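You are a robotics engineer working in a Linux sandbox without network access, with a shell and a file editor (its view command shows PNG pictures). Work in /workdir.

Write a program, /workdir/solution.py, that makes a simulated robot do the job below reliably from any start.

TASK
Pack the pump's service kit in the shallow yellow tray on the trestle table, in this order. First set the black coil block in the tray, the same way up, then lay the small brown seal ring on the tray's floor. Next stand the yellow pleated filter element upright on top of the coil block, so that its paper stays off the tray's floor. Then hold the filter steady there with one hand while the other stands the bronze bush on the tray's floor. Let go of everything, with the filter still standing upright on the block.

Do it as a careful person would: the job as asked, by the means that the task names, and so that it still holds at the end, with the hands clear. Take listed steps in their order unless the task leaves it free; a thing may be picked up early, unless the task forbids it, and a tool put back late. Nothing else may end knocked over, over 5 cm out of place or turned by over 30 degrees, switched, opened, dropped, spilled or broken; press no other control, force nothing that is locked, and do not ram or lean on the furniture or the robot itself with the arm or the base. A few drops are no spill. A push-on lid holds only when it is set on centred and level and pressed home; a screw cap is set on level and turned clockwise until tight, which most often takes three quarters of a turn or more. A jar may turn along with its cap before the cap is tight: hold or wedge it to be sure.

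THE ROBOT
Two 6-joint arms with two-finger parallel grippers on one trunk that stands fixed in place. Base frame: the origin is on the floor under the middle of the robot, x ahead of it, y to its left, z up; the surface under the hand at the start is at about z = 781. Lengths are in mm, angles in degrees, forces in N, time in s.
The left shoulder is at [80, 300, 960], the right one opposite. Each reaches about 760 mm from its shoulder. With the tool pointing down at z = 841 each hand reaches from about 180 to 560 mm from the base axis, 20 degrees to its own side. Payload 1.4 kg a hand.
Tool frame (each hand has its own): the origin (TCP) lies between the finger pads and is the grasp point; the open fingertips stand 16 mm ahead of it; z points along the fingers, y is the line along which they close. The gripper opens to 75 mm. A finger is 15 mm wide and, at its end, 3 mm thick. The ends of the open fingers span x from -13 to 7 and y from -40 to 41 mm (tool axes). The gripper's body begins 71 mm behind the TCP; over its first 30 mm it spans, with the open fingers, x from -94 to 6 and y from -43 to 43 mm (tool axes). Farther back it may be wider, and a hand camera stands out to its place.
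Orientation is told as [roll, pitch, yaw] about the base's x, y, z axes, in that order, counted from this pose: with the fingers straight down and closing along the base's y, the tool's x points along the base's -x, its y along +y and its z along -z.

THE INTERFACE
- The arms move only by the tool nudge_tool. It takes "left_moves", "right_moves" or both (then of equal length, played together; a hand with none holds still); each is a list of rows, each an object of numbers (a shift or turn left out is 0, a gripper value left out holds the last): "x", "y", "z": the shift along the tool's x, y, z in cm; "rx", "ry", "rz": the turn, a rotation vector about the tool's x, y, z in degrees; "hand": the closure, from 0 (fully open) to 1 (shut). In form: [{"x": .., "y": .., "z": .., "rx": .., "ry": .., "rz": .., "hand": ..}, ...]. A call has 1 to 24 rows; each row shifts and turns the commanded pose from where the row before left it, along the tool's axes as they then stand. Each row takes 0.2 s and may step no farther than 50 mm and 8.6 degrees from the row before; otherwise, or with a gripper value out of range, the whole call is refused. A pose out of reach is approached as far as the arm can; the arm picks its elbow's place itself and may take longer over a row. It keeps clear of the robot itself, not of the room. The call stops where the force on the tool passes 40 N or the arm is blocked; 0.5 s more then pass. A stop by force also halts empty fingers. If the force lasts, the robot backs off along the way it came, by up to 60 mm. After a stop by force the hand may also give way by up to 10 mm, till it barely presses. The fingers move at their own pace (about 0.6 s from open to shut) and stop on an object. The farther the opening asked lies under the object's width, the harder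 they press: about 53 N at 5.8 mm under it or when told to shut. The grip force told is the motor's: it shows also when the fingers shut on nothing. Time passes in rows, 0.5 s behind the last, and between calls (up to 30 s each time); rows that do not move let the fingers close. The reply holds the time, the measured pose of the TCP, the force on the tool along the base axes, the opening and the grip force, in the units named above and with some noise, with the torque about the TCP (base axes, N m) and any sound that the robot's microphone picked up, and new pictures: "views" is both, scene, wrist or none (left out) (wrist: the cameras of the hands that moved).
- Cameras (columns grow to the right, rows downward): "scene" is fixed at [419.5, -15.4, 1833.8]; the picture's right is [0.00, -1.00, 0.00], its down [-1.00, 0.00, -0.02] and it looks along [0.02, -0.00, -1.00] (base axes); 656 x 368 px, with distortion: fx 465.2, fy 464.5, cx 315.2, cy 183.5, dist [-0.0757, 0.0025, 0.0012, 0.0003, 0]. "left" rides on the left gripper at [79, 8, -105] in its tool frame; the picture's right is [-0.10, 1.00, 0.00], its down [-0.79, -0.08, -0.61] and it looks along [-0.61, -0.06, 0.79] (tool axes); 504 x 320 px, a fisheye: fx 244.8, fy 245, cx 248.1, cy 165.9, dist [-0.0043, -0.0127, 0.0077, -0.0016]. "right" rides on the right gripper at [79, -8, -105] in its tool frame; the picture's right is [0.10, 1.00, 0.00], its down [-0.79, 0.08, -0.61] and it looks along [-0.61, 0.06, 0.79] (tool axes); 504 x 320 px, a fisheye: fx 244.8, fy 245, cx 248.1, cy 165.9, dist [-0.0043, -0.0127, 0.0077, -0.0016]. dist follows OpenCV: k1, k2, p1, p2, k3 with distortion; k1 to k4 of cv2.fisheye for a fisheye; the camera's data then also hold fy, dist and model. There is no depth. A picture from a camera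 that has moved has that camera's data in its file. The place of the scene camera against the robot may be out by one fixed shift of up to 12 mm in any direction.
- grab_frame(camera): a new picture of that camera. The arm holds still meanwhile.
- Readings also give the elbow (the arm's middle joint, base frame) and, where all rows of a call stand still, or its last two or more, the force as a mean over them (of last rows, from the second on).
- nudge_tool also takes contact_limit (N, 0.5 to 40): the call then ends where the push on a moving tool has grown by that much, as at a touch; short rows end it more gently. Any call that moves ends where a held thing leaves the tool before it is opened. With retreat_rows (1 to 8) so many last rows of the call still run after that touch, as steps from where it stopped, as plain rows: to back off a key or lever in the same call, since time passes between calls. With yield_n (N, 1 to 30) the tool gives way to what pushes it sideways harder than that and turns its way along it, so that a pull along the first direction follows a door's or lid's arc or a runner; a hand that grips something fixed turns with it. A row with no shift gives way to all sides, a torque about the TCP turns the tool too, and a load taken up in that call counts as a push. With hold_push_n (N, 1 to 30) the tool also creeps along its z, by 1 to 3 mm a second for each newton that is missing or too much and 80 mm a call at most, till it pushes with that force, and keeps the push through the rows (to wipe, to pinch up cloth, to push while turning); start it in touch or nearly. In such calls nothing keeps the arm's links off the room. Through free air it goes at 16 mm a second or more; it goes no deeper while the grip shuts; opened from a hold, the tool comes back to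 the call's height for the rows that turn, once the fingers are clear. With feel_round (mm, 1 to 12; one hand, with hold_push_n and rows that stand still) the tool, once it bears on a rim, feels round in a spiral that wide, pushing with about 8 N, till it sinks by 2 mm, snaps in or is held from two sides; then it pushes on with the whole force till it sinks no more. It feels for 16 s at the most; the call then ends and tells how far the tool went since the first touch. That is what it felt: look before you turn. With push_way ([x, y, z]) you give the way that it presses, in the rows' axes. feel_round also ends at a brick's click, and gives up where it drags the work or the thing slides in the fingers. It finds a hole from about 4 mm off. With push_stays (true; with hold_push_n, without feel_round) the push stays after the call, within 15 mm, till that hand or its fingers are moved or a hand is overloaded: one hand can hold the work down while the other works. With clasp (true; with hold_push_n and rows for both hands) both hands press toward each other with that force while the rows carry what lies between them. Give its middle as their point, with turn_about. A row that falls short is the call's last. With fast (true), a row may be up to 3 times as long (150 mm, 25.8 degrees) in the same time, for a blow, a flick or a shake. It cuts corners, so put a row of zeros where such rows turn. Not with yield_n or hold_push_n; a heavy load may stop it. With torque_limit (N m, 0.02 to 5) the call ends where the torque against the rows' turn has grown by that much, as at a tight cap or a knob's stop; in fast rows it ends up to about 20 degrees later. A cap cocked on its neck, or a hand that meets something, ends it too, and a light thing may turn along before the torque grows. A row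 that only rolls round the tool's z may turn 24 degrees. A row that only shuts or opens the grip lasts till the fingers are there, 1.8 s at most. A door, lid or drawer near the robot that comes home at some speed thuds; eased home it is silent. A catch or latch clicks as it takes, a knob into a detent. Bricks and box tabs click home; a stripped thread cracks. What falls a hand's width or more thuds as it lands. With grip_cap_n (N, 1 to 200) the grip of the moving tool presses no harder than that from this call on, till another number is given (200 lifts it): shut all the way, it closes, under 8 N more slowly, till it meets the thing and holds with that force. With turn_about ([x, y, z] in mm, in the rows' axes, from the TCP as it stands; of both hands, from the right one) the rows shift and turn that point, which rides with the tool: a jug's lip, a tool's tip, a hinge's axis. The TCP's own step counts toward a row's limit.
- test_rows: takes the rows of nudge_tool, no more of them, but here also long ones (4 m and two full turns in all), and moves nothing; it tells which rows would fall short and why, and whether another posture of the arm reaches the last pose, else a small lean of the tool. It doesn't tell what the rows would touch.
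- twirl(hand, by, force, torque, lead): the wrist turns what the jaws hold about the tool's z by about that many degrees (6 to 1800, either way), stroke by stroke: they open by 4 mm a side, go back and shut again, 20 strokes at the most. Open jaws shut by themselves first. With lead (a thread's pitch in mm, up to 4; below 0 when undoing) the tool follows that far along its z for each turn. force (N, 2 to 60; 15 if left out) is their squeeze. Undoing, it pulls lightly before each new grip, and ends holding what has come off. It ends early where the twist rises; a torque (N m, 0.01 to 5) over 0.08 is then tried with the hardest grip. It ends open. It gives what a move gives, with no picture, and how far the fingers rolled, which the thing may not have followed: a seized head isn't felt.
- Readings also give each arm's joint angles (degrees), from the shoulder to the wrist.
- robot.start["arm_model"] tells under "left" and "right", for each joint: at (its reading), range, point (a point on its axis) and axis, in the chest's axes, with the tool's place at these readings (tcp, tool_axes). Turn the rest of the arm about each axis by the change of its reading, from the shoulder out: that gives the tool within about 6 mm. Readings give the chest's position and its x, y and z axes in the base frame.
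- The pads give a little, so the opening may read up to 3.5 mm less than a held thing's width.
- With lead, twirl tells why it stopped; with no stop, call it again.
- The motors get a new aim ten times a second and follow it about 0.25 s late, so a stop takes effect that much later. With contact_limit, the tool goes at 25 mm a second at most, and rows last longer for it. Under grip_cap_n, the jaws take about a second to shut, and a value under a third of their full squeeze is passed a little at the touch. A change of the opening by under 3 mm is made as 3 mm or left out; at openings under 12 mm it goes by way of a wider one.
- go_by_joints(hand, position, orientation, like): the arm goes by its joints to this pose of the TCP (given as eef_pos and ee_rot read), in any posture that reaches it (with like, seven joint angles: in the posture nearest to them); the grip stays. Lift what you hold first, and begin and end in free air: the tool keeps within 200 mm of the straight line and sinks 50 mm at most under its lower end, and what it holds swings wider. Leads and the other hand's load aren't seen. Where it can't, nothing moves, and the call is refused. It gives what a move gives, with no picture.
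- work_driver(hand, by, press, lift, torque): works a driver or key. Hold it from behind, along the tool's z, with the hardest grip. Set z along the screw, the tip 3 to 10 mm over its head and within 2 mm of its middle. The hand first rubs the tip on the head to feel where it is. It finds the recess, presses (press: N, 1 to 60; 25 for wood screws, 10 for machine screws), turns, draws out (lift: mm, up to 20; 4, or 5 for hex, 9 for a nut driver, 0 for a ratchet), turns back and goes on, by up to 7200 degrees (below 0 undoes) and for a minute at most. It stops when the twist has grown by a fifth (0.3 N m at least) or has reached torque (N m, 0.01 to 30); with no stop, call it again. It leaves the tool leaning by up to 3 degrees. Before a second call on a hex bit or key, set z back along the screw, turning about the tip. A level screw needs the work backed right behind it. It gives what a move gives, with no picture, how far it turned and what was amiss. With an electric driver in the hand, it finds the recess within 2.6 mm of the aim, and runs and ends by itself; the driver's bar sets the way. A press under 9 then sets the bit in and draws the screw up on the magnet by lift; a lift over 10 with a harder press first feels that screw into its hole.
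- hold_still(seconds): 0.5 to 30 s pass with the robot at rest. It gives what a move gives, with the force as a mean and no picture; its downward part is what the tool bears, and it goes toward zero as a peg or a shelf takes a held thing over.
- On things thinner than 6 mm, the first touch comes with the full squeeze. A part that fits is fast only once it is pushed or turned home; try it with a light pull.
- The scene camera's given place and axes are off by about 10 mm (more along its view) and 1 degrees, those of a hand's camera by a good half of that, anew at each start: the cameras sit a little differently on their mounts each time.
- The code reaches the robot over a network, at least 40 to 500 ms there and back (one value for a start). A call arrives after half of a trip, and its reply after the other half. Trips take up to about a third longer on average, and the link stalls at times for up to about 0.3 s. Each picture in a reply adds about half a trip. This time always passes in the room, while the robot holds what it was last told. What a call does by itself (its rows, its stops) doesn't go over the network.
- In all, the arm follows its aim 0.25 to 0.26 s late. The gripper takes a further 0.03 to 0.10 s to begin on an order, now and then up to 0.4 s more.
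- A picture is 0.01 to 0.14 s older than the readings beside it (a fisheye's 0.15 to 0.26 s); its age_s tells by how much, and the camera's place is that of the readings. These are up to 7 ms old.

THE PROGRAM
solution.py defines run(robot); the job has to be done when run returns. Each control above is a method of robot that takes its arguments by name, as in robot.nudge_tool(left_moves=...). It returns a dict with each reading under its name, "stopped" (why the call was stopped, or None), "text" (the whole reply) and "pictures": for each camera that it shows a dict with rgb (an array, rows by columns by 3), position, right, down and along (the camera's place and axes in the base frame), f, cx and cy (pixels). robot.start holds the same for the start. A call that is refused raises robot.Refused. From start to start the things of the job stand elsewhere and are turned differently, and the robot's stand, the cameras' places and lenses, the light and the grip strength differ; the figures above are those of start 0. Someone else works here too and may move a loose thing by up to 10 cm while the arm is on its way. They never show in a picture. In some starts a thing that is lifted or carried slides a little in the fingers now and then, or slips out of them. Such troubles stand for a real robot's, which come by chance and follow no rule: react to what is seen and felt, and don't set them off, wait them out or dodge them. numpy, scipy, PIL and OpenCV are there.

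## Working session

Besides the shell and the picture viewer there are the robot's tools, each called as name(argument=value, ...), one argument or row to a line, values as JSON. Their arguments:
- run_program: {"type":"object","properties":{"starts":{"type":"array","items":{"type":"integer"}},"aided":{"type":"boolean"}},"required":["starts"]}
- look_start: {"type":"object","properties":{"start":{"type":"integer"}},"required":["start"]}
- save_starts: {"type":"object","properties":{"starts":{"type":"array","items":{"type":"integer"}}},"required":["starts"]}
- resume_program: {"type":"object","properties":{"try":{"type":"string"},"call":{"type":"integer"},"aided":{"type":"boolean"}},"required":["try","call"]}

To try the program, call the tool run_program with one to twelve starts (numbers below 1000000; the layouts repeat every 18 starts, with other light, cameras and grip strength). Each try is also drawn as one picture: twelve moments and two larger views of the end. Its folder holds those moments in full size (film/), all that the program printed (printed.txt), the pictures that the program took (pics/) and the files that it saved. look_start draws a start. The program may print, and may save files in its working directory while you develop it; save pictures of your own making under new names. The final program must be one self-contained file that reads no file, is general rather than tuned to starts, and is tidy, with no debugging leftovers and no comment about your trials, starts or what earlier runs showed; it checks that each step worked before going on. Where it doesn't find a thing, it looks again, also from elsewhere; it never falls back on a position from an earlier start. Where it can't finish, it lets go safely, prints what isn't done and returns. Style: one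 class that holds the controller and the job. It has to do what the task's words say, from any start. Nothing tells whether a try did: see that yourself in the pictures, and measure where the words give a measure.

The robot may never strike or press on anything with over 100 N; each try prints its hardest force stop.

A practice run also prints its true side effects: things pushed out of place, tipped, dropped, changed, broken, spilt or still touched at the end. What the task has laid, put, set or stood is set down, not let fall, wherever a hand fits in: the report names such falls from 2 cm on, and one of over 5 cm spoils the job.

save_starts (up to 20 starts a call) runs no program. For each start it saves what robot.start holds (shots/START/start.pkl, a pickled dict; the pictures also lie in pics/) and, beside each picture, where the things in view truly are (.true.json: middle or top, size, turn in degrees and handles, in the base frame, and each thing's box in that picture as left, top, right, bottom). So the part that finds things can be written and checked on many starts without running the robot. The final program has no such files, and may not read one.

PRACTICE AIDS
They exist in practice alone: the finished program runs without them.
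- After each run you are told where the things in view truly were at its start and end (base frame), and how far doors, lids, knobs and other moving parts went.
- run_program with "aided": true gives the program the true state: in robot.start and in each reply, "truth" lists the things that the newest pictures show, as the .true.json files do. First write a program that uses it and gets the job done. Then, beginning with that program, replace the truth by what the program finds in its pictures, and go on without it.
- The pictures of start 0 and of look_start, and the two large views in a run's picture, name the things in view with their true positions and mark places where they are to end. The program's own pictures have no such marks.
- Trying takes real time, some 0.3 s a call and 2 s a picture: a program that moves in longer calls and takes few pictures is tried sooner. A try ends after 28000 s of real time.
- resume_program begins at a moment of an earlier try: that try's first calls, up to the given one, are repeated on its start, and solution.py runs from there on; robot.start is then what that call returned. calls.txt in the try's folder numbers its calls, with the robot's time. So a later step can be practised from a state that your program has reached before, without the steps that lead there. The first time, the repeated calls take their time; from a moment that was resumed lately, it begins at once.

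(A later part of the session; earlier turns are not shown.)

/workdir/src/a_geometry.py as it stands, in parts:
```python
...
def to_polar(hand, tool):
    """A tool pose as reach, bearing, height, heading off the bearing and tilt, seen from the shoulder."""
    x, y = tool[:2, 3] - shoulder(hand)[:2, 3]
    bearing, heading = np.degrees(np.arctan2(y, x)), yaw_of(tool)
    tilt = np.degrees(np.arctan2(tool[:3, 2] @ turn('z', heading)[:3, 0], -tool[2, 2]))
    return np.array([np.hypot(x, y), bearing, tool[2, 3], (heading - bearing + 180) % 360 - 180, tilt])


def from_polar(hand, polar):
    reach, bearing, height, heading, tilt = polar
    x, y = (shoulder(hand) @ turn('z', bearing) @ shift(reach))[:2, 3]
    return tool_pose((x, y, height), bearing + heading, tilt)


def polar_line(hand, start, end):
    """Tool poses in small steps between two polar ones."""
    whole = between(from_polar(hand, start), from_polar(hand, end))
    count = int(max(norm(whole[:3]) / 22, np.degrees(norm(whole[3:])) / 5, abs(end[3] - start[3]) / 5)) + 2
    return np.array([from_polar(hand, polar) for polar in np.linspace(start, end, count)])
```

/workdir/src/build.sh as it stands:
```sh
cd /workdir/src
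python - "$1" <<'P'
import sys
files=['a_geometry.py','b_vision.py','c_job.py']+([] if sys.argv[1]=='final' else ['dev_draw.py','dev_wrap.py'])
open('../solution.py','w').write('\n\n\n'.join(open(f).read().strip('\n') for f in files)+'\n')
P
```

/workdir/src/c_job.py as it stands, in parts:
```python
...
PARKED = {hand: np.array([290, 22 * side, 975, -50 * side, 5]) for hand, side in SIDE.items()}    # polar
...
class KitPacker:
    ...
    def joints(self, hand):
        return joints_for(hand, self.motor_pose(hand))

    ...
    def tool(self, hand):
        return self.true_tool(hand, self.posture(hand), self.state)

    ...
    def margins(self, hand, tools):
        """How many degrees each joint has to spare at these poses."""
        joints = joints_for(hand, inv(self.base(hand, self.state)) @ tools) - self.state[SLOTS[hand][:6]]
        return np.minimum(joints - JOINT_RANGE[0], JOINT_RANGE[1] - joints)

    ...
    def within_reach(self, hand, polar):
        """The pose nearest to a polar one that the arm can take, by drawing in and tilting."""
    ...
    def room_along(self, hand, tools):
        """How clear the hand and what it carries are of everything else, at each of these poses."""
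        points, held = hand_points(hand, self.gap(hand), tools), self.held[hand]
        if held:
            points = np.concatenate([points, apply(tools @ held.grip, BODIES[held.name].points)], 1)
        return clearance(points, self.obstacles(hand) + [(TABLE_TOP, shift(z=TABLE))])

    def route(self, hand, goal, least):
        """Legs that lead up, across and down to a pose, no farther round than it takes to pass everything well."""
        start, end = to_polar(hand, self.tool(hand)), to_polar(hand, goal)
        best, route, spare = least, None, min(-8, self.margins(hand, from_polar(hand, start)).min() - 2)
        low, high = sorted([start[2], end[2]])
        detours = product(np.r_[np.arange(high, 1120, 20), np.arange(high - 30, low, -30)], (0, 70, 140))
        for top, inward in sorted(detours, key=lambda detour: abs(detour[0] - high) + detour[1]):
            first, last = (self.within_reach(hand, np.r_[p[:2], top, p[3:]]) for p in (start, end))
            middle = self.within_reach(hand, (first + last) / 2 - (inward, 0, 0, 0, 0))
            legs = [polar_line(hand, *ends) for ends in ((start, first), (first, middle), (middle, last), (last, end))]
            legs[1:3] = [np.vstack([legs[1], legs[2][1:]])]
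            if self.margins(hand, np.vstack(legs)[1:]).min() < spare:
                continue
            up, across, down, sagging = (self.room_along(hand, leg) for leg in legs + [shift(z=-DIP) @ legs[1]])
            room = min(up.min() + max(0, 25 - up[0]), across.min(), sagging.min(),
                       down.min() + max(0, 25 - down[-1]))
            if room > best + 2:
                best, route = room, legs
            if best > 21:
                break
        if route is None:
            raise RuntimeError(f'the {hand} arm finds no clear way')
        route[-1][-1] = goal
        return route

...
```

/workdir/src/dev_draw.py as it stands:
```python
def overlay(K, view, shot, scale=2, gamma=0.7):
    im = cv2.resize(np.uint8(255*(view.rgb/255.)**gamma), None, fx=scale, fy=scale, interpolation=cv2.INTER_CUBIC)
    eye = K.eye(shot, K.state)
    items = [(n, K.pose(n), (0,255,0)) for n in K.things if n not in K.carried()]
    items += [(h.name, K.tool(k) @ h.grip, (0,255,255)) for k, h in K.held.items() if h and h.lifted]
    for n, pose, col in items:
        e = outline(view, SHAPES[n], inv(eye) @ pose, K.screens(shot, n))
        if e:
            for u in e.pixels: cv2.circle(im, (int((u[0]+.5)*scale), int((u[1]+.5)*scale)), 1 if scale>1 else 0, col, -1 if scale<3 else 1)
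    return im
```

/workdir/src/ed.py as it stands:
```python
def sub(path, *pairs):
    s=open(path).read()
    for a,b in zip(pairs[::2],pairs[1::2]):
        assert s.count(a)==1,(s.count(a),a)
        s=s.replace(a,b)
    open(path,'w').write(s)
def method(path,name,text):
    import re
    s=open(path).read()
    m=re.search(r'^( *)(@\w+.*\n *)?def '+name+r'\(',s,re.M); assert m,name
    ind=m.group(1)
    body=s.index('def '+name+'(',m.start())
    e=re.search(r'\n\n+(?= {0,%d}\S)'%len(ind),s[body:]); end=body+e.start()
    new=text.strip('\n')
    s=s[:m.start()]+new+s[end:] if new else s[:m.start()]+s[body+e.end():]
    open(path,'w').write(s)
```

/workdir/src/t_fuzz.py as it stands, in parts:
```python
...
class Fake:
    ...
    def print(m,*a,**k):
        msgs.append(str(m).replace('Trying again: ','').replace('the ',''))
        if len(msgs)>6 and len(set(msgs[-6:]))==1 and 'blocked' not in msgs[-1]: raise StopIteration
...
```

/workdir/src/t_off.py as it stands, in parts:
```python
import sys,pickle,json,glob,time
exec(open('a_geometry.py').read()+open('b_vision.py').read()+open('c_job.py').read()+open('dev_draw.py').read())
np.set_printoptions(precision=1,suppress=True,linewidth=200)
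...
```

```bash
sleep 570; cat /tmp/fa.txt /tmp/fb.txt | sed "s/ has left fingers./ SLIP/g; s/'//g" | cut -c1-330
```

```text
8 OK   [coil block SLIP, blocked., bush SLIP, blocked.] (0.1, right, filter element, [let_go]) [93s]
10 OK   [filter element SLIP, filter element SLIP] (-0.1, right, filter element, [let_go]) [97s]
12 OK   [coil block SLIP, seal ring SLIP, filter element SLIP, blocked., blocked., blocked.] (-0.2, right, filter element, [let_go]) [66s]
14 OK   [coil block SLIP, blocked., seal ring SLIP, seal ring SLIP, seal ring SLIP, blocked.] (-0.4, right, filter element, [let_go]) [65s]
16 OK   [blocked., coil block SLIP, blocked., blocked., seal ring SLIP] (-2.5, right, coil block, [let_go, move]) [87s]
moved bush [634.  64.] 18 OK   [coil block SLIP, coil block SLIP, seal ring SLIP, blocked., blocked., blocked.] (-4.0, left, tray, [set_down, lower, relax]) [27s]
moved bush [622. 103.] 20 OK   [blocked., seal ring SLIP, blocked., filter element SLIP] (0.3, right, filter element, [let_go]) [55s]
moved filter element [656. 134.] 22 OK   [blocked.] (-0.0, right, filter element, [let_go]) [61s]
moved coil block [383.  25.] 24 OK   [blocked.] (-0.0, right, filter element, [let_go]) [74s]
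moved bush [714. 235.] 26 OK   [blocked., seal ring SLIP, blocked., bush SLIP, blocked.] (-6.1, right, coil block, [clear_hand, let_go, move]) [83s]
moved filter element [752.  47.] 28 OK   [filter element SLIP, blocked.] (-0.1, right, filter element, [let_go]) [110s]
moved tray [ 500. -151.] 30 OK   [blocked., blocked., seal ring SLIP, seal ring SLIP, blocked., blocked.] (-2.0, right, coil block, [set_down, lower, relax]) [86s]
moved bush [562.  44.] 32 FAIL [coil block SLIP, right arm finds no clear way., right arm finds no clear way., right arm finds no clear way., right arm finds no clear way., right arm finds no clear way., right arm finds no clear way., STUCK] (7.3, right, coil block, [grasp, grasp, settle, move]) [64s]
moved tray [ 428. -152.] 34 OK   [blocked., coil block SLIP, coil block SLIP, seal ring SLIP, seal ring SLIP, filter element SLIP, filter element SLIP] (-1.4, right, coil block, [let_go, move]) [100s]
moved coil block [377.  24.] 36 OK   [filter element SLIP, filter element SLIP, bush SLIP] (-3.9, left, tray, [set_down, lower, relax]) [40s]
moved coil block [353. 103.] 38 OK   [seal ring SLIP, seal ring SLIP, seal ring SLIP, filter element SLIP, filter element SLIP, filter element SLIP] (0.3, right, filter element, [let_go]) [86s]
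moved seal ring [520. 271.] 40 OK   [] (-0.0, right, filter element, [let_go]) [75s]
moved tray [ 358. -165.] 42 OK   [coil block SLIP, coil block SLIP, coil block SLIP, coil block SLIP, filter element SLIP, filter element SLIP, blocked., bush SLIP] (-0.1, right, filter element, [clear_hand, let_go]) [120s]
moved filter element [738. -27.] 44 OK   [coil block SLIP, blocked., filter element SLIP, filter element SLIP, blocked.] (-0.0, right, filter element, [let_go]) [88s]
moved seal ring [341. 158.] 46 OK   [filter element SLIP] (-0.1, right, filter element, [let_go]) [92s]
moved tray [ 508. -218.] 48 OK   [coil block SLIP, blocked., seal ring SLIP, filter element SLIP, filter element SLIP, filter element SLIP, bush SLIP] (0.2, right, filter element, [let_go]) [74s]
moved filter element [723.  54.] 50 OK   [blocked., blocked., coil block SLIP, seal ring SLIP, blocked., filter element SLIP] (-0.0, right, filter element, [let_go]) [79s]
9 OK   [filter element SLIP, bush SLIP, blocked.] (0.0, left, filter element, [let_go]) [119s]
11 OK   [blocked., blocked., coil block SLIP, blocked., bush SLIP] (-1.6, right, coil block, [let_go, move]) [70s]
13 OK   [blocked., coil block SLIP, seal ring SLIP, blocked., seal ring SLIP, filter element SLIP] (-2.6, right, coil block, [clear_hand, let_go]) [67s]
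15 OK   [blocked., seal ring SLIP, blocked., seal ring SLIP, seal ring SLIP] (-0.0, right, filter element, [let_go]) [66s]
17 OK   [blocked., coil block SLIP, coil block SLIP, coil block SLIP, filter element SLIP, bush SLIP, blocked.] (-6.0, right, coil block, [let_go, move]) [51s]
moved seal ring [412. 103.] 19 OK   [coil block SLIP, coil block SLIP, coil block SLIP, coil block SLIP, filter element SLIP, blocked.] (-2.4, right, tray, [let_go, move]) [40s]
moved coil block [493. 161.] 21 OK   [blocked., coil block SLIP, coil block SLIP, coil block SLIP, seal ring SLIP, blocked., seal ring SLIP, seal ring SLIP] (-1.9, left, coil block, [set_down, lower]) [54s]
moved tray [ 523. -198.] 23 OK   [coil block SLIP, seal ring SLIP, seal ring SLIP, seal ring SLIP, seal ring SLIP] (0.0, right, filter element, [let_go]) [44s]
moved seal ring [542. 228.] 25 OK   [bush SLIP, blocked., bush SLIP, blocked.] (-2.7, right, coil block, [set_down, lower, relax]) [96s]
moved tray [ 511. -191.] 27 OK   [coil block SLIP, coil block SLIP, blocked., coil block SLIP, filter element SLIP, bush SLIP] (-1.8, right, tray, [let_go, move]) [65s]
moved bush [524. 222.] 29 OK   [blocked., coil block SLIP, coil block SLIP, blocked., blocked., filter element SLIP, filter element SLIP, filter element SLIP] (0.1, right, filter element, [let_go]) [47s]
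moved seal ring [606. 326.] 31 OK   [coil block SLIP, coil block SLIP, seal ring SLIP, seal ring SLIP, bush SLIP] (-0.6, right, coil block, [clear_hand, let_go, move]) [79s]
moved bush [570. 164.] 33 OK   [coil block SLIP, seal ring SLIP, seal ring SLIP, seal ring SLIP, seal ring SLIP, bush SLIP, bush SLIP] (-0.0, right, filter element, [clear_hand, let_go]) [88s]
moved tray [ 414. -227.] 35 OK   [coil block SLIP, seal ring SLIP, bush SLIP, bush SLIP, blocked., bush SLIP, bush SLIP] (-0.0, right, filter element, [clear_hand, let_go]) [128s]
moved tray [ 550. -234.] 37 OK   [blocked., coil block SLIP, coil block SLIP, blocked., filter element SLIP, filter element SLIP, filter element SLIP] (-1.2, left, tray, [let_go, move]) [55s]
moved bush [723. 193.] 39 OK   [seal ring SLIP, blocked., blocked., filter element SLIP, filter element SLIP, blocked.] (-6.1, right, coil block, [set_down, lower, relax]) [86s]
moved filter element [612. 137.] 41 OK   [seal ring SLIP] (-0.8, right, coil block, [set_down, lower, relax]) [56s]
moved seal ring [528. 240.] 43 OK   [seal ring SLIP] (-2.8, right, coil block, [let_go, move]) [74s]
moved bush [471. -29.] 45 OK   [coil block SLIP, coil block SLIP, seal ring SLIP, blocked., blocked.] (-0.0, left, filter element, [let_go]) [119s]
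moved tray [ 609. -170.] 47 OK   [seal ring SLIP, blocked.] (-1.1, left, tray, [let_go, move]) [38s]
moved tray [ 472. -203.] 49 OK   [blocked., seal ring SLIP, seal ring SLIP, seal ring SLIP, filter element SLIP, filter element SLIP] (-1.9, right, coil block, [let_go, move]) [80s]
moved coil block [485. -37.] 51 OK   [blocked., blocked., bush SLIP, bush SLIP, bush SLIP, bush SLIP] (-1.6, right, coil block, [set_down, lower, relax]) [103s]
moved filter element [578.   9.] 53 OK   [blocked., seal ring SLIP, seal ring SLIP, seal ring SLIP, filter element SLIP, filter element SLIP] (0.0, right, filter element, [let_go]) [52s]
moved bush [681. 194.] 55 OK   [blocked., coil block SLIP, blocked., seal ring SLIP, blocked., seal ring SLIP] (-2.1, right, tray, [let_go, move]) [59s]
```

```bash
cd /workdir/src; export OMP_NUM_THREADS=1; cat > /tmp/d32.py <<'E'
import sys; sys.argv=['x','32']
exec(open('t_fuzz.py').read())
np.set_printoptions(precision=1,suppress=True,linewidth=200)
h='right'; T=K.tool(h); print('polar',to_polar(h,T),'joints',K.joints(h),'margins',K.margins(h,T),'room',K.room_along(h,T[None]))
goal=from_polar(h,PARKED[h]); start,end=to_polar(h,T),to_polar(h,goal)
print('level margins',K.margins(h,from_polar(h,start)))
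low,high=sorted([start[2],end[2]])
for top in (high,high+20,high-30,high-60):
    first,last=(K.within_reach(h,np.r_[p[:2],top,p[3:]]) for p in (start,end))
    middle=K.within_reach(h,(first+last)/2)
    legs=[polar_line(h,*e) for e in ((start,first),(first,middle),(middle,last),(last,end))]
    print(top,first,middle,[K.margins(h,l).min(0) for l in legs],[K.room_along(h,l).min() for l in legs])
E
python /tmp/d32.py | cut -c1-500
```

```text
moved bush [562.  44.] 32 FAIL ['coil block has left fingers.', 'right arm finds no clear way.', 'right arm finds no clear way.', 'right arm finds no clear way.', 'right arm finds no clear way.', 'right arm finds no clear way.', 'right arm finds no clear way.', 'STUCK'] (7.3, 'right', 'coil block', ['grasp', 'grasp', 'settle', 'move']) [74s]
polar [525.5  54.7 963.2 -75.3  22.3] joints [56.2 53.4 29.  81.  19.  76.3] margins [73.8 55.9 -0.6 -1.1 61.  35.7] room [40.]
level margins [ 73.   46.6 -16.2 -17.9  58.2  35.2]
975.0 [425.5  54.7 975.  -75.3  22.3] [357.8  16.3 975.  -12.7  13.7] [array([ 72.4,  46.6, -16.2, -20.4,  58.2,  34.6]), array([72.4, 76.7, 31.7, -0.3, 58.2, 34.6]), array([112.2,  82.2,  56.9,   8.1,  76.2,  66.3]), array([112.2,  82.2,  64.6,   8.1,  76.4,  66.3])] [np.float64(40.0), np.float64(40.0), np.float64(40.0), np.float64(40.0)]
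995.0 [405.5  54.7 995.  -75.3  22.3] [347.8  16.3 995.  -12.7  13.7] [array([ 72.2,  46.6, -16.2, -20.9,  58.1,  34.5]), array([72.2, 81.3, 34.2, -2.4, 58.1, 34.5]), array([112.2,  82.3,  54.9,   3.5,  76.2,  66.3]), array([112.2,  82.2,  62.7,   3.5,  76.4,  66.3])] [np.float64(40.0), np.float64(40.0), np.float64(40.0), np.float64(40.0)]
945.0 [465.5  54.7 945.  -75.3  22.3] [377.8  16.3 945.  -12.7  13.7] [array([ 72.6,  46.6, -16.2, -18.3,  58.2,  34.9]), array([72.6, 65.5, 19.9, -0.7, 58.2, 34.9]), array([112.2,  82.7,  57.4,  14.9,  76.2,  66.3]), array([112.2,  82.2,  58.3,   8.1,  76.4,  66.3])] [np.float64(35.59540268148976), np.float64(35.59540268148976), np.float64(26.98078992273838), np.float64(27.494372502672263)]
915.0 [485.5  54.7 915.  -75.3  22.3] [387.8  16.3 915.  -12.7  13.7] [array([ 72.8,  45.7, -16.2, -17.9,  58.2,  35. ]), array([72.8, 59.5, 16.2,  1.6, 58.2, 35. ]), array([112.2,  83.9,  52.8,  21.6,  76.2,  66.3]), array([112.2,  82.2,  52.8,   8.1,  76.4,  66.3])] [np.float64(36.87410821901747), np.float64(36.87410821901747), np.float64(-2.9463625661018114), np.float64(-2.505627497327737)]
```

```bash
cd /workdir/src; export OMP_NUM_THREADS=1; sleep 240; tail -n +23 /tmp/fa.txt | sed "s/ has left fingers./ SLIP/g; s/'//g" | cut -c1-300; tail -n +25 /tmp/fb.txt | sed "s/ has left fingers./ SLIP/g; s/'//g" | cut -c1-300; PYTHONPATH=$PYTHONPATH:. python - <<'E'
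from ed import *
sub('c_job.py',
'''        best, route, spare = least, None, min(-8, self.margins(hand, from_polar(hand, start)).min() - 2)
''','''        best, route = least, None
''',
'''np.vstack(legs)[1:]).min() < spare:''','''np.vstack(legs[1:])).min() < -8:''')
E
python /tmp/o212.py | tail -1;  python t_fuzz.py 32 | cut -c1-400
```

```text
moved bush [650. 188.] 52 OK   [blocked., filter element SLIP, filter element SLIP, blocked., filter element SLIP] (-0.4, right, filter element, [let_go]) [126s]
moved coil block [425. -29.] 54 OK   [coil block SLIP, coil block SLIP, blocked., seal ring SLIP, seal ring SLIP, seal ring SLIP, filter element SLIP, filter element SLIP] (-3.8, left, tray, [set_down, lower, relax]) [40s]
moved coil block [394. -47.] 56 OK   [blocked., blocked., seal ring SLIP, seal ring SLIP, seal ring SLIP, blocked.] (0.3, right, filter element, [let_go]) [81s]
moved seal ring [500. 231.] 58 OK   [coil block SLIP, blocked., filter element SLIP] (-0.1, right, filter element, [let_go]) [85s]
moved tray [ 414. -160.] 57 OK   [filter element SLIP] (-3.5, left, coil block, [let_go, move]) [100s]
moved filter element [624. 151.] 59 OK   [coil block SLIP, blocked., blocked., filter element SLIP, filter element SLIP] (-0.2, right, filter element, [let_go]) [69s]
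moved seal ring [540. 166.] 61 OK   [coil block SLIP, seal ring SLIP, seal ring SLIP, seal ring SLIP, blocked., seal ring SLIP, blocked., seal ring SLIP] (-0.6, right, tray, [let_go, move]) [104s]
moved seal ring [413. 208.] 63 OK   [blocked., seal ring SLIP, seal ring SLIP, filter element SLIP] (-0.0, left, filter element, [let_go]) [79s]
ok
moved bush [562.  44.] 32 OK   ['coil block has left fingers.', 'blocked.', 'coil block has left fingers.', 'seal ring has left fingers.', 'blocked.'] (-0.4, 'right', 'filter element', ['let_go']) [99s]
```

```bash
cd /workdir/runs; for r in 008_start53 008_start56; do awk '/GRASP (left|right) filter/{n++} n>=1' $r/out.txt | awk '/SET DOWN/{m++} m==1' | cut -c1-175 | head -42; echo ======; done
```

```text
SET DOWN right
      TRUTH moved filter element [556.0, 66.0, 855.0] -> [555.0, 66.0, 938.0] tilt 1
    #116 t292 r 7 rows [559.2  64.1 954.4] F [-3.2 -2.8 -0.9] op 57.8 16.8  
         miss [-1.   0.5  2.9] [-0.2 -0.2 -0. ]
      TRUTH moved filter element [555.0, 66.0, 938.0] -> [569.0, -260.0, 926.0] tilt 1
    #117 t296 r 19 rows [ 573.  -262.3  945.4] F [ 5.8  0.8 -0.9] op 57.8 16.4  
         miss [-2.1 -1.7 -4.1] [ 0.6  0.8 -0.3]
    #118 look scene want []: tray 0.92, bush 0.69, coil 0.61, seal 0.51  (1.0s)
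      in hand: change [ 2.1 -0.1 -2.9] [-0.1 -1.6 -0. ] err[ 6.3 -2.5  2.2] TILT 1 tilt 1.3
    #119 look right want []: tray 0.84, coil 0.59, bush 0.43  (1.5s)
      TRUTH moved filter element [569.0, -260.0, 926.0] -> [570.0, -259.0, 918.0] tilt 1
    #120 t301 r 4 rows [ 573.9 -261.3  936.8] F [-6.9  0.6 -2.8] op 57.8 16.6  
         miss [-1.3  0.7 -0.9] [ 0.   0.2 -0.3]
      in hand: change [-0.  0.  0.] [-0.  -0.1 -0. ] err[ 5.8 -1.   1.4] TILT 1 tilt 0.3
    #121 look right want []: tray 0.84, seal 0.68, coil 0.66, bush 0.47  (1.8s)
      TRUTH moved filter element [570.0, -259.0, 918.0] -> [573.0, -259.0, 910.0] tilt 0
    #122 t305 r 8 rows [ 576.6 -261.8  928.6] F [2.9 0.8 1.3] op 57.8 17.1  
         miss [1.8 0.2 1.5] [ 0.1 -0.4 -0.1]
    #123 t306 r 4 rows [ 578.3 -261.6  928.1] F [0.4 0.8 1.9] op 57.8 16.1  
    #124 t308 r 4 rows [ 579.5 -261.9  927.8] F [2.  0.9 2.6] op 57.8 16.7  
    #125 t309 r 3 rows [ 579.4 -261.3  928.2] F [-2.2  0.2 -0.8] op 57.8 16.7  
  down at [525.    4.4 933.    0.3  43.1] part [ 584.1 -259.9  851.6] in tray [-69.2  36.9  70.5]
LET GO right
    #126 t310 r 3 rows [ 579.5 -261.4  928.3] F [-2.9 -0.1 -1.3] op 74.6 0.1  
    #127 t312 r 9 rows [ 533.5 -264.5  980.8] F [6.3 0.5 1.2] op 74.6 0.0  
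         miss [1.4 0.6 1.5] [ 0.1 -0.6 -0. ]
    #128 look right want ['filt']: tray 0.85, filt 0.69, coil 0.60, bush 0.47  (1.8s)
        filter element [ 583.5 -260.3  850. ]  err[ 7.5 -1.3  0.2]
    #129 t316 r 4 rows [ 531.  -265.2  998.1] F [-0.8  0.4 -2.6] op 74.6 0.0  
         miss [-2.5 -0.7 -2.7] [0.1 0.7 0.1]
    #130 t320 r 16 rows [ 327.  -402.8 1009.2] F [ 3.8 -0.2  1.5] op 74.6 0.1  
         miss [2.7 1.7 4.5] [ 0.6 -0.2  0.2]
    #131 t321 r 5 rows [ 319.7 -405.8  973.4] F [ 4.9 -0.7  1.6] op 74.6 0.2  
         miss [-4.5 -1.2 -1. ] [-0.3  0.6 -0.1]
    #132 look scene want ['tray', 'coil', 'seal', 'filt', 'bush']: tray 0.92, filt 0.72, bush 0.69, coil 0.59, seal 0.55  (2.7s)
        tray [ 516.5 -220.9  781.1]  err[ 6.5 -0.9  1. ] yaw0.0
        filter element [ 583.1 -260.3  850. ]  err[ 7.1 -1.3  0.2]
        coil block [ 577.7 -260.7  785. ]  err[ 6.7 -0.7  0.5] yaw0.2
        seal ring [ 547.1 -166.5  784.6]  err[ 6.1 -0.5 -0.4]
        bush [699.5 140.6 780.7]  err[ 7.5 -1.4 -0. ]
PLAN bush () left  (10.0s)
GRASP right filter element
======
SET DOWN right
      TRUTH moved filter element [535.0, 23.0, 862.0] -> [534.0, 23.0, 928.0] tilt 1
    #149 t374 r 7 rows [540.   18.2 939.2] F [-6.9 -4.3 -3. ] op 57.8 15.8  
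         miss [ 0.5 -0.2 -3.8] [ 0.1  0.3 -0. ]
      TRUTH moved filter element [534.0, 23.0, 928.0] -> [477.0, -287.0, 932.0] tilt 0
    #150 t378 r 18 rows [ 480.6 -287.7  939.7] F [5.4 0.8 0. ] op 57.8 16.3  
         miss [ 0.8  2.4 -0.8] [-0.2 -0.  -0.1]
    #151 look scene want []: tray 0.88, bush 0.62, coil 0.61, seal 0.61  (1.7s)
      in hand: change [-0.2 -0.1  0.2] [ 0.1 -0.  -0. ] err[ 1.8 -0.5  2.6] tilt 0.5
    #152 look right want []: tray 0.84, coil 0.58, bush 0.50  (1.9s)
      TRUTH moved filter element [477.0, -287.0, 932.0] -> [476.0, -291.0, 915.0] tilt 1
    #153 t384 r 5 rows [ 478.9 -291.8  922.2] F [-1.2  0.9  0.6] op 57.8 16.3  
         miss [-0.8 -1.5 -3.1] [0.3 0.3 0.4]
    #154 t386 r 4 rows [ 478.5 -289.9  922.7] F [ 0.3 -0.4 -3.7] op 57.8 16.2  
         miss [-1.2  0.5 -2.6] [ 0.   0.3 -0. ]
      in hand: change [-0.2  0.  -0.1] [ 0.   0.2 -0. ] err[1.9 1.6 2.6] TILT 1 tilt 0.4
    #155 look right want []: tray 0.84, coil 0.65, bush 0.47  (2.0s)
    #156 t390 r 11 rows [ 480.6 -289.8  917.2] F [ 0.3 -0.4  1.8] op 57.8 16.1  
         miss [0.9 0.1 2. ] [-0.1 -0.2 -0.1]
    #157 t392 r 4 rows [ 482.5 -289.5  917.3] F [ 1.6 -0.1  2.8] op 57.8 16.4  
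    #158 t393 r 3 rows [ 482.4 -289.8  917.4] F [ 0.7  0.1 -0.3] op 57.8 16.2  
  down at [422.5   1.4 925.2  -0.1  38.8] part [ 482.2 -289.7  852.5] in tray [-63.2  37.7  71.4]
LET GO right
    #159 t394 r 3 rows [ 482.4 -289.9  917.4] F [-0.5 -0.1 -0.5] op 74.9 0.2  
    #160 t397 r 9 rows [ 437.1 -290.7  970.6] F [ 2.8  0.  -0.5] op 74.9 0.0  
         miss [-1.6 -0.1 -1.3] [-0.1 -0.1 -0.1]
    #161 look right want ['filt']: tray 0.85, filt 0.68, coil 0.63, bush 0.43  (2.0s)
        filter element [ 481.6 -289.6  850. ]  err[1.6 0.4 0.2]
    #162 t401 r 5 rows [ 434.3 -291.2 1009.4] F [-1.   0.8 -2.4] op 74.9 0.1  
         miss [-2.8 -0.5 -1.2] [0.2 0.  0.3]
    #163 t404 r 15 rows [ 328.6 -403.8 1019.4] F [ 2.2 -0.5 -0. ] op 74.9 0.0  
         miss [0.2 0.2 3.4] [ 0.2 -0.8  0.4]
    #164 t406 r 6 rows [ 328.8 -408.9  976.6] F [-0.3 -0.5  1.9] op 74.9 0.1  
         miss [ 0.9 -4.   2.7] [ 0.3 -0.2 -0.1]
    #165 look scene want ['tray', 'coil', 'seal', 'filt', 'bush']: tray 0.90, filt 0.75, bush 0.62, coil 0.60, seal 0.57  (2.9s)
        tray [ 419.4 -251.5  781.2]  err[2.4 0.5 1.1] yaw-0.5
        filter element [ 481.6 -289.6  850. ]  err[1.6 0.4 0.2]
        coil block [ 478.3 -289.8  785. ]  err[2.3 0.2 0.5] yaw-0.2
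        seal ring [ 415.6 -213.5  784.8]  err[ 2.6  0.5 -0.2]
        bush [673.  108.  780.5]  err[ 4.   1.  -0.2]
PLAN bush () left  (9.2s)
GRASP right filter element
======
```

```bash
cd /workdir/src; pgrep -f t_fuzz | wc -l; tail -n 4 /tmp/fa.txt /tmp/fb.txt | cut -c1-60; bash build.sh final; cp ../solution.py ../dev/final_v3.py; awk 'length>120' ../solution.py | wc -l; diff ../dev/final_v2.py ../solution.py
```

```text
2
==> /tmp/fa.txt <==
moved coil block [425. -29.] 54 OK   ['coil block has left f
moved coil block [394. -47.] 56 OK   ['blocked.', 'blocked.'
moved seal ring [500. 231.] 58 OK   ['coil block has left fi
moved tray [ 492. -163.] 60 OK   ['blocked.', 'blocked.', 'c

==> /tmp/fb.txt <==
moved filter element [624. 151.] 59 OK   ['coil block has le
moved seal ring [540. 166.] 61 OK   ['coil block has left fi
moved seal ring [413. 208.] 63 OK   ['blocked.', 'seal ring 
moved tray [ 518. -142.] 65 OK   ['blocked.', 'blocked.', 'c
0
942c942
<     def route(self, hand, goal):
---
>     def route(self, hand, goal, least):
945c945
<         best, route = 2, None
---
>         best, route = least, None
953c953
<             if self.margins(hand, np.vstack(legs)[1:]).min() < -8:
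---
>             if self.margins(hand, np.vstack(legs[1:])).min() < -8:
975c975
<     def travel(self, hand, goal):
---
>     def travel(self, hand, goal, least=2):
977c977
<         up, across, down = self.route(hand, goal)
---
>         up, across, down = self.route(hand, goal, least)
987c987
<     def park(self, hand):
---
>     def park(self, hand, least=2):
990c990
<             self.travel(hand, goal)
---
>             self.travel(hand, goal, least)
1252c1252
<     def clear_hand(self, hand):
---
>     def clear_hand(self, hand, least=2):
1259c1259
<         self.park(hand)
---
>         self.park(hand, least)
1262c1262
<         """Clears both hands; one that is hemmed in gets a second turn after the other."""
---
>         """Clears both hands; one that is hemmed in gets a second turn after the other, with less room to spare."""
1267c1267
<             self.clear_hand(hand)
---
>             self.clear_hand(hand, -DIP)
1284c1284
<         for _ in range(20):
---
>         for _ in range(30):
```

run_program(
  starts=[311,312,313,314,315,316,317,318,319,320,321,322],
)

```text
start 311: the program ran to its end; ended at 401 s after 171 calls; force stops 0; side effects: none; picture: runs/011_start311/film.png
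truly, at the start (base frame, mm): coil block middle [413.0, 99.0, 813.0], turned -99.0 degrees; kit tray middle [534.0, -151.0, 803.0], turned 179.0 degrees; small shaft seal middle [362.0, 250.0, 786.0], turned -86.0 degrees; filter element middle [583.0, 174.0, 841.0], turned 42.0 degrees; large bronze bush middle [493.0, 298.0, 798.0], turned -60.0 degrees; gear pump middle [442.0, -379.0, 837.0], turned -80.0 degrees; yellow rag middle [503.0, -567.0, 792.0], its own corners [[421.0, -515.0, 784.0], [420.0, -527.0, 789.0], [407.0, -537.0, 791.0], [425.0, -513.0, 801.0]], 28% lying open
truly, at the end (base frame, mm): coil block middle [593.0, -189.0, 817.0], turned 179.0 degrees; kit tray middle [534.0, -151.0, 803.0], turned 179.0 degrees; small shaft seal middle [473.0, -190.0, 790.0], turned -162.0 degrees; filter element middle [594.0, -189.0, 910.0], turned -4.0 degrees; large bronze bush middle [440.0, -106.0, 802.0], turned -63.0 degrees; gear pump middle [442.0, -379.0, 837.0], turned -80.0 degrees; yellow rag middle [503.0, -567.0, 792.0], its own corners [[421.0, -515.0, 784.0], [420.0, -527.0, 789.0], [407.0, -537.0, 791.0], [425.0, -513.0, 801.0]], 28% lying open
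The kit is packed.

start 312: the program ran to its end; ended at 437 s after 189 calls; force stops 1, the hardest at 40 N; side effects: none; picture: runs/011_start312/film.png
truly, at the start (base frame, mm): coil block middle [454.0, 3.0, 813.0], turned -177.0 degrees; kit tray middle [449.0, -171.0, 803.0], turned -171.0 degrees; small shaft seal middle [422.0, 249.0, 786.0], turned -11.0 degrees; filter element middle [723.0, 29.0, 841.0], turned -84.0 degrees; large bronze bush middle [565.0, 130.0, 798.0], turned 9.0 degrees; gear pump middle [492.0, -429.0, 837.0], turned -80.0 degrees; yellow rag middle [553.0, -617.0, 792.0], its own corners [[471.0, -565.0, 784.0], [470.0, -577.0, 789.0], [457.0, -587.0, 791.0], [475.0, -563.0, 801.0]], 28% lying open
truly, at the end (base frame, mm): coil block middle [398.0, -216.0, 817.0], turned -171.0 degrees; kit tray middle [449.0, -171.0, 803.0], turned -171.0 degrees; small shaft seal middle [383.0, -141.0, 790.0], turned -86.0 degrees; filter element middle [396.0, -215.0, 910.0], turned -147.0 degrees; large bronze bush middle [506.0, -152.0, 802.0], turned -46.0 degrees; gear pump middle [492.0, -429.0, 837.0], turned -80.0 degrees; yellow rag middle [553.0, -617.0, 792.0], its own corners [[471.0, -565.0, 784.0], [470.0, -577.0, 789.0], [457.0, -587.0, 791.0], [475.0, -563.0, 801.0]], 28% lying open; hardener pail middle [500.0, 810.0, 924.0], turned -60.0 degrees
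Trying again: stopped in row 5 (left hand): the force on the tool passed its limit at 40 N (the readings are from after the stop); the commanded pose is now the measured one.
The kit is packed.

start 313: the program ran to its end; ended at 468 s after 204 calls; force stops 0; side effects: none; picture: runs/011_start313/film.png
truly, at the start (base frame, mm): coil block middle [367.0, 82.0, 813.0], turned 15.0 degrees; kit tray middle [500.0, -160.0, 803.0], turned 0.0 degrees; small shaft seal middle [489.0, 228.0, 786.0], turned 10.0 degrees; filter element middle [495.0, 0.0, 841.0], turned -34.0 degrees; large bronze bush middle [677.0, 49.0, 798.0], turned 14.0 degrees; gear pump middle [492.0, -429.0, 837.0], turned -80.0 degrees; yellow rag middle [553.0, -617.0, 792.0], its own corners [[471.0, -565.0, 784.0], [470.0, -577.0, 789.0], [457.0, -587.0, 791.0], [475.0, -563.0, 801.0]], 28% lying open
truly, at the end (base frame, mm): coil block middle [557.0, -198.0, 817.0], turned 0.0 degrees; kit tray middle [501.0, -160.0, 803.0], turned 0.0 degrees; small shaft seal middle [494.0, -122.0, 790.0], turned 11.0 degrees; filter element middle [557.0, -197.0, 910.0], turned -58.0 degrees; large bronze bush middle [405.0, -148.0, 802.0], turned -62.0 degrees; gear pump middle [492.0, -429.0, 837.0], turned -80.0 degrees; yellow rag middle [553.0, -617.0, 792.0], its own corners [[471.0, -565.0, 784.0], [470.0, -577.0, 789.0], [457.0, -587.0, 791.0], [475.0, -563.0, 801.0]], 28% lying open
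The kit is packed.

start 314: the program ran to its end; ended at 470 s after 199 calls; force stops 0; side effects: none; picture: runs/011_start314/film.png
truly, at the start (base frame, mm): coil block middle [456.0, 29.0, 813.0], turned -100.0 degrees; kit tray middle [493.0, -198.0, 803.0], turned -5.0 degrees; small shaft seal middle [438.0, 205.0, 786.0], turned 178.0 degrees; filter element middle [753.0, -90.0, 841.0], turned -102.0 degrees; large bronze bush middle [717.0, 191.0, 798.0], turned 100.0 degrees; gear pump middle [542.0, -479.0, 837.0], turned -80.0 degrees; yellow rag middle [603.0, -667.0, 792.0], its own corners [[521.0, -615.0, 784.0], [520.0, -627.0, 789.0], [507.0, -637.0, 791.0], [525.0, -613.0, 801.0]], 28% lying open
truly, at the end (base frame, mm): coil block middle [550.0, -240.0, 817.0], turned 175.0 degrees; kit tray middle [493.0, -198.0, 803.0], turned -5.0 degrees; small shaft seal middle [496.0, -158.0, 790.0], turned -157.0 degrees; filter element middle [556.0, -239.0, 910.0], turned -112.0 degrees; large bronze bush middle [400.0, -179.0, 802.0], turned 10.0 degrees; gear pump middle [542.0, -479.0, 837.0], turned -80.0 degrees; yellow rag middle [603.0, -667.0, 792.0], its own corners [[521.0, -615.0, 784.0], [520.0, -627.0, 789.0], [507.0, -637.0, 791.0], [525.0, -613.0, 801.0]], 28% lying open; hardener pail middle [550.0, 760.0, 924.0], turned -60.0 degrees; pail lid middle [550.0, 760.0, 1075.0], turned -60.0 degrees
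The kit is packed.

start 315: the program ran to its end; ended at 422 s after 176 calls; force stops 0; side effects: none; picture: runs/011_start315/film.png
truly, at the start (base frame, mm): coil block middle [539.0, 132.0, 813.0], turned 145.0 degrees; kit tray middle [481.0, -163.0, 803.0], turned 1.0 degrees; small shaft seal middle [372.0, 176.0, 786.0], turned 82.0 degrees; filter element middle [702.0, 16.0, 841.0], turned 49.0 degrees; large bronze bush middle [559.0, -17.0, 798.0], turned -107.0 degrees; gear pump middle [492.0, -429.0, 837.0], turned -80.0 degrees; yellow rag middle [553.0, -617.0, 792.0], its own corners [[471.0, -565.0, 784.0], [470.0, -577.0, 789.0], [457.0, -587.0, 791.0], [475.0, -563.0, 801.0]], 28% lying open
truly, at the end (base frame, mm): coil block middle [424.0, -128.0, 817.0], turned -179.0 degrees; kit tray middle [481.0, -163.0, 803.0], turned 1.0 degrees; small shaft seal middle [579.0, -105.0, 790.0], turned 91.0 degrees; filter element middle [425.0, -129.0, 910.0], turned 24.0 degrees; large bronze bush middle [576.0, -202.0, 802.0], turned -81.0 degrees; gear pump middle [492.0, -429.0, 837.0], turned -80.0 degrees; yellow rag middle [553.0, -617.0, 792.0], its own corners [[471.0, -565.0, 784.0], [470.0, -577.0, 789.0], [457.0, -587.0, 791.0], [475.0, -563.0, 801.0]], 28% lying open
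The kit is packed.

start 316: the program ran to its end; ended at 462 s after 174 calls; force stops 0; side effects: none; picture: runs/011_start316/film.png
truly, at the start (base frame, mm): coil block middle [435.0, 84.0, 813.0], turned 174.0 degrees; kit tray middle [450.0, -110.0, 803.0], turned 0.0 degrees; small shaft seal middle [293.0, 129.0, 786.0], turned -22.0 degrees; filter element middle [666.0, 55.0, 841.0], turned 63.0 degrees; large bronze bush middle [640.0, 238.0, 798.0], turned 60.0 degrees; gear pump middle [442.0, -379.0, 837.0], turned -80.0 degrees; yellow rag middle [503.0, -567.0, 792.0], its own corners [[421.0, -515.0, 784.0], [420.0, -527.0, 789.0], [407.0, -537.0, 791.0], [425.0, -513.0, 801.0]], 28% lying open
truly, at the end (base frame, mm): coil block middle [392.0, -150.0, 817.0], turned -179.0 degrees; kit tray middle [450.0, -110.0, 803.0], turned 0.0 degrees; small shaft seal middle [418.0, -57.0, 790.0], turned -60.0 degrees; filter element middle [394.0, -152.0, 910.0], turned 32.0 degrees; large bronze bush middle [504.0, -94.0, 802.0], turned -5.0 degrees; gear pump middle [442.0, -379.0, 837.0], turned -80.0 degrees; yellow rag middle [503.0, -567.0, 792.0], its own corners [[421.0, -515.0, 784.0], [420.0, -527.0, 789.0], [407.0, -537.0, 791.0], [425.0, -513.0, 801.0]], 28% lying open
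The kit is packed.

start 317: the program ran to its end; ended at 471 s after 195 calls; force stops 0; side effects: none; picture: runs/011_start317/film.png
truly, at the start (base frame, mm): coil block middle [456.0, 97.0, 813.0], turned 77.0 degrees; kit tray middle [573.0, -113.0, 803.0], turned 179.0 degrees; small shaft seal middle [355.0, 216.0, 786.0], turned -146.0 degrees; filter element middle [634.0, 150.0, 841.0], turned 136.0 degrees; large bronze bush middle [589.0, 250.0, 798.0], turned 162.0 degrees; gear pump middle [492.0, -379.0, 837.0], turned -80.0 degrees; yellow rag middle [553.0, -567.0, 792.0], its own corners [[471.0, -515.0, 784.0], [470.0, -527.0, 789.0], [457.0, -537.0, 791.0], [475.0, -513.0, 801.0]], 28% lying open
truly, at the end (base frame, mm): coil block middle [630.0, -151.0, 817.0], turned -1.0 degrees; kit tray middle [573.0, -113.0, 803.0], turned 179.0 degrees; small shaft seal middle [511.0, -153.0, 790.0], turned 126.0 degrees; filter element middle [634.0, -153.0, 910.0], turned 111.0 degrees; large bronze bush middle [481.0, -74.0, 802.0], turned 169.0 degrees; gear pump middle [492.0, -379.0, 837.0], turned -80.0 degrees; yellow rag middle [553.0, -567.0, 792.0], its own corners [[471.0, -515.0, 784.0], [470.0, -527.0, 789.0], [457.0, -537.0, 791.0], [475.0, -513.0, 801.0]], 28% lying open
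The kit is packed.

start 318: the program ran to its end; ended at 595 s after 233 calls; force stops 0; side effects: none; picture: runs/011_start318/film.png
truly, at the start (base frame, mm): coil block middle [375.0, 126.0, 813.0], turned -158.0 degrees; kit tray middle [545.0, -157.0, 803.0], turned -25.0 degrees; small shaft seal middle [508.0, 184.0, 786.0], turned 156.0 degrees; filter element middle [705.0, 75.0, 841.0], turned 166.0 degrees; large bronze bush middle [575.0, 54.0, 798.0], turned -78.0 degrees; gear pump middle [492.0, -429.0, 837.0], turned -80.0 degrees; yellow rag middle [553.0, -617.0, 792.0], its own corners [[471.0, -565.0, 784.0], [470.0, -577.0, 789.0], [457.0, -587.0, 791.0], [475.0, -563.0, 801.0]], 28% lying open
truly, at the end (base frame, mm): coil block middle [583.0, -215.0, 817.0], turned 156.0 degrees; kit tray middle [545.0, -157.0, 803.0], turned -25.0 degrees; small shaft seal middle [562.0, -121.0, 790.0], turned 153.0 degrees; filter element middle [582.0, -211.0, 910.0], turned 109.0 degrees; large bronze bush middle [466.0, -104.0, 802.0], turned -81.0 degrees; gear pump middle [492.0, -429.0, 837.0], turned -80.0 degrees; yellow rag middle [553.0, -617.0, 792.0], its own corners [[471.0, -565.0, 784.0], [470.0, -577.0, 789.0], [457.0, -587.0, 791.0], [475.0, -563.0, 801.0]], 28% lying open; hardener pail middle [500.0, 810.0, 924.0], turned -60.0 degrees
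The kit is packed.

start 319: the program ran to its end; ended at 579 s after 226 calls; force stops 0; side effects: none; picture: runs/011_start319/film.png
truly, at the start (base frame, mm): coil block middle [437.0, 28.0, 813.0], turned 175.0 degrees; kit tray middle [506.0, -149.0, 803.0], turned 6.0 degrees; small shaft seal middle [534.0, 289.0, 786.0], turned 174.0 degrees; filter element middle [687.0, 47.0, 841.0], turned 51.0 degrees; large bronze bush middle [544.0, 172.0, 798.0], turned 41.0 degrees; gear pump middle [542.0, -379.0, 837.0], turned -80.0 degrees; yellow rag middle [603.0, -567.0, 792.0], its own corners [[521.0, -515.0, 784.0], [520.0, -527.0, 789.0], [507.0, -537.0, 791.0], [525.0, -513.0, 801.0]], 28% lying open
truly, at the end (base frame, mm): coil block middle [570.0, -182.0, 817.0], turned -174.0 degrees; kit tray middle [506.0, -149.0, 803.0], turned 6.0 degrees; small shaft seal middle [500.0, -111.0, 790.0], turned -168.0 degrees; filter element middle [566.0, -182.0, 910.0], turned 14.0 degrees; large bronze bush middle [420.0, -145.0, 802.0], turned 34.0 degrees; gear pump middle [542.0, -379.0, 837.0], turned -80.0 degrees; yellow rag middle [603.0, -567.0, 792.0], its own corners [[521.0, -515.0, 784.0], [520.0, -527.0, 789.0], [507.0, -537.0, 791.0], [525.0, -513.0, 801.0]], 28% lying open
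Trying again: the seal ring is not where it was.
The kit is packed.

start 320: the program ran to its end; ended at 646 s after 250 calls; force stops 0; side effects: none; picture: runs/011_start320/film.png
truly, at the start (base frame, mm): coil block middle [355.0, 72.0, 813.0], turned 159.0 degrees; kit tray middle [450.0, -164.0, 803.0], turned -178.0 degrees; small shaft seal middle [346.0, 235.0, 786.0], turned 47.0 degrees; filter element middle [657.0, 86.0, 841.0], turned 25.0 degrees; large bronze bush middle [614.0, -19.0, 798.0], turned -77.0 degrees; gear pump middle [492.0, -429.0, 837.0], turned -80.0 degrees; yellow rag middle [553.0, -617.0, 792.0], its own corners [[471.0, -565.0, 784.0], [470.0, -577.0, 789.0], [457.0, -587.0, 791.0], [475.0, -563.0, 801.0]], 28% lying open
truly, at the end (base frame, mm): coil block middle [507.0, -123.0, 817.0], turned -177.0 degrees; kit tray middle [450.0, -164.0, 803.0], turned -178.0 degrees; small shaft seal middle [481.0, -205.0, 790.0], turned -104.0 degrees; filter element middle [509.0, -124.0, 910.0], turned 2.0 degrees; large bronze bush middle [346.0, -184.0, 802.0], turned -127.0 degrees; gear pump middle [492.0, -429.0, 837.0], turned -80.0 degrees; yellow rag middle [553.0, -617.0, 792.0], its own corners [[471.0, -565.0, 784.0], [470.0, -577.0, 789.0], [457.0, -587.0, 791.0], [475.0, -563.0, 801.0]], 28% lying open; hardener pail middle [500.0, 810.0, 924.0], turned -60.0 degrees
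Trying again: the bush has moved.
The kit is packed.

start 321: the program ran to its end; ended at 486 s after 202 calls; force stops 0; side effects: none; picture: runs/011_start321/film.png
truly, at the start (base frame, mm): coil block middle [459.0, 23.0, 813.0], turned 26.0 degrees; kit tray middle [436.0, -215.0, 803.0], turned -176.0 degrees; small shaft seal middle [488.0, 138.0, 786.0], turned -178.0 degrees; filter element middle [649.0, -2.0, 841.0], turned 86.0 degrees; large bronze bush middle [586.0, 90.0, 798.0], turned -158.0 degrees; gear pump middle [492.0, -479.0, 837.0], turned -80.0 degrees; yellow rag middle [553.0, -667.0, 792.0], its own corners [[471.0, -615.0, 784.0], [470.0, -627.0, 789.0], [457.0, -637.0, 791.0], [475.0, -613.0, 801.0]], 28% lying open
truly, at the end (base frame, mm): coil block middle [498.0, -248.0, 817.0], turned 5.0 degrees; kit tray middle [436.0, -215.0, 803.0], turned -176.0 degrees; small shaft seal middle [463.0, -172.0, 790.0], turned 141.0 degrees; filter element middle [501.0, -247.0, 910.0], turned 65.0 degrees; large bronze bush middle [348.0, -204.0, 802.0], turned 148.0 degrees; gear pump middle [492.0, -479.0, 837.0], turned -80.0 degrees; yellow rag middle [553.0, -667.0, 792.0], its own corners [[471.0, -615.0, 784.0], [470.0, -627.0, 789.0], [457.0, -637.0, 791.0], [475.0, -613.0, 801.0]], 28% lying open; hardener pail middle [500.0, 760.0, 924.0], turned -60.0 degrees; pail lid middle [500.0, 760.0, 1075.0], turned -60.0 degrees
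The kit is packed.

start 322: the program ran to its end; ended at 424 s after 177 calls; force stops 0; side effects: none; picture: runs/011_start322/film.png
truly, at the start (base frame, mm): coil block middle [297.0, 130.0, 813.0], turned -131.0 degrees; kit tray middle [374.0, -142.0, 803.0], turned -179.0 degrees; small shaft seal middle [480.0, 290.0, 786.0], turned 147.0 degrees; filter element middle [506.0, 182.0, 841.0], turned -84.0 degrees; large bronze bush middle [577.0, 185.0, 798.0], turned 93.0 degrees; gear pump middle [442.0, -379.0, 837.0], turned -80.0 degrees; yellow rag middle [503.0, -567.0, 792.0], its own corners [[421.0, -515.0, 784.0], [420.0, -527.0, 789.0], [407.0, -537.0, 791.0], [425.0, -513.0, 801.0]], 28% lying open
truly, at the end (base frame, mm): coil block middle [375.0, -180.0, 817.0], turned -179.0 degrees; kit tray middle [374.0, -142.0, 803.0], turned -179.0 degrees; small shaft seal middle [312.0, -85.0, 790.0], turned 49.0 degrees; filter element middle [377.0, -183.0, 910.0], turned -131.0 degrees; large bronze bush middle [460.0, -98.0, 802.0], turned 31.0 degrees; gear pump middle [442.0, -379.0, 837.0], turned -80.0 degrees; yellow rag middle [503.0, -567.0, 792.0], its own corners [[421.0, -515.0, 784.0], [420.0, -527.0, 789.0], [407.0, -537.0, 791.0], [425.0, -513.0, 801.0]], 28% lying open
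The kit is packed.
```

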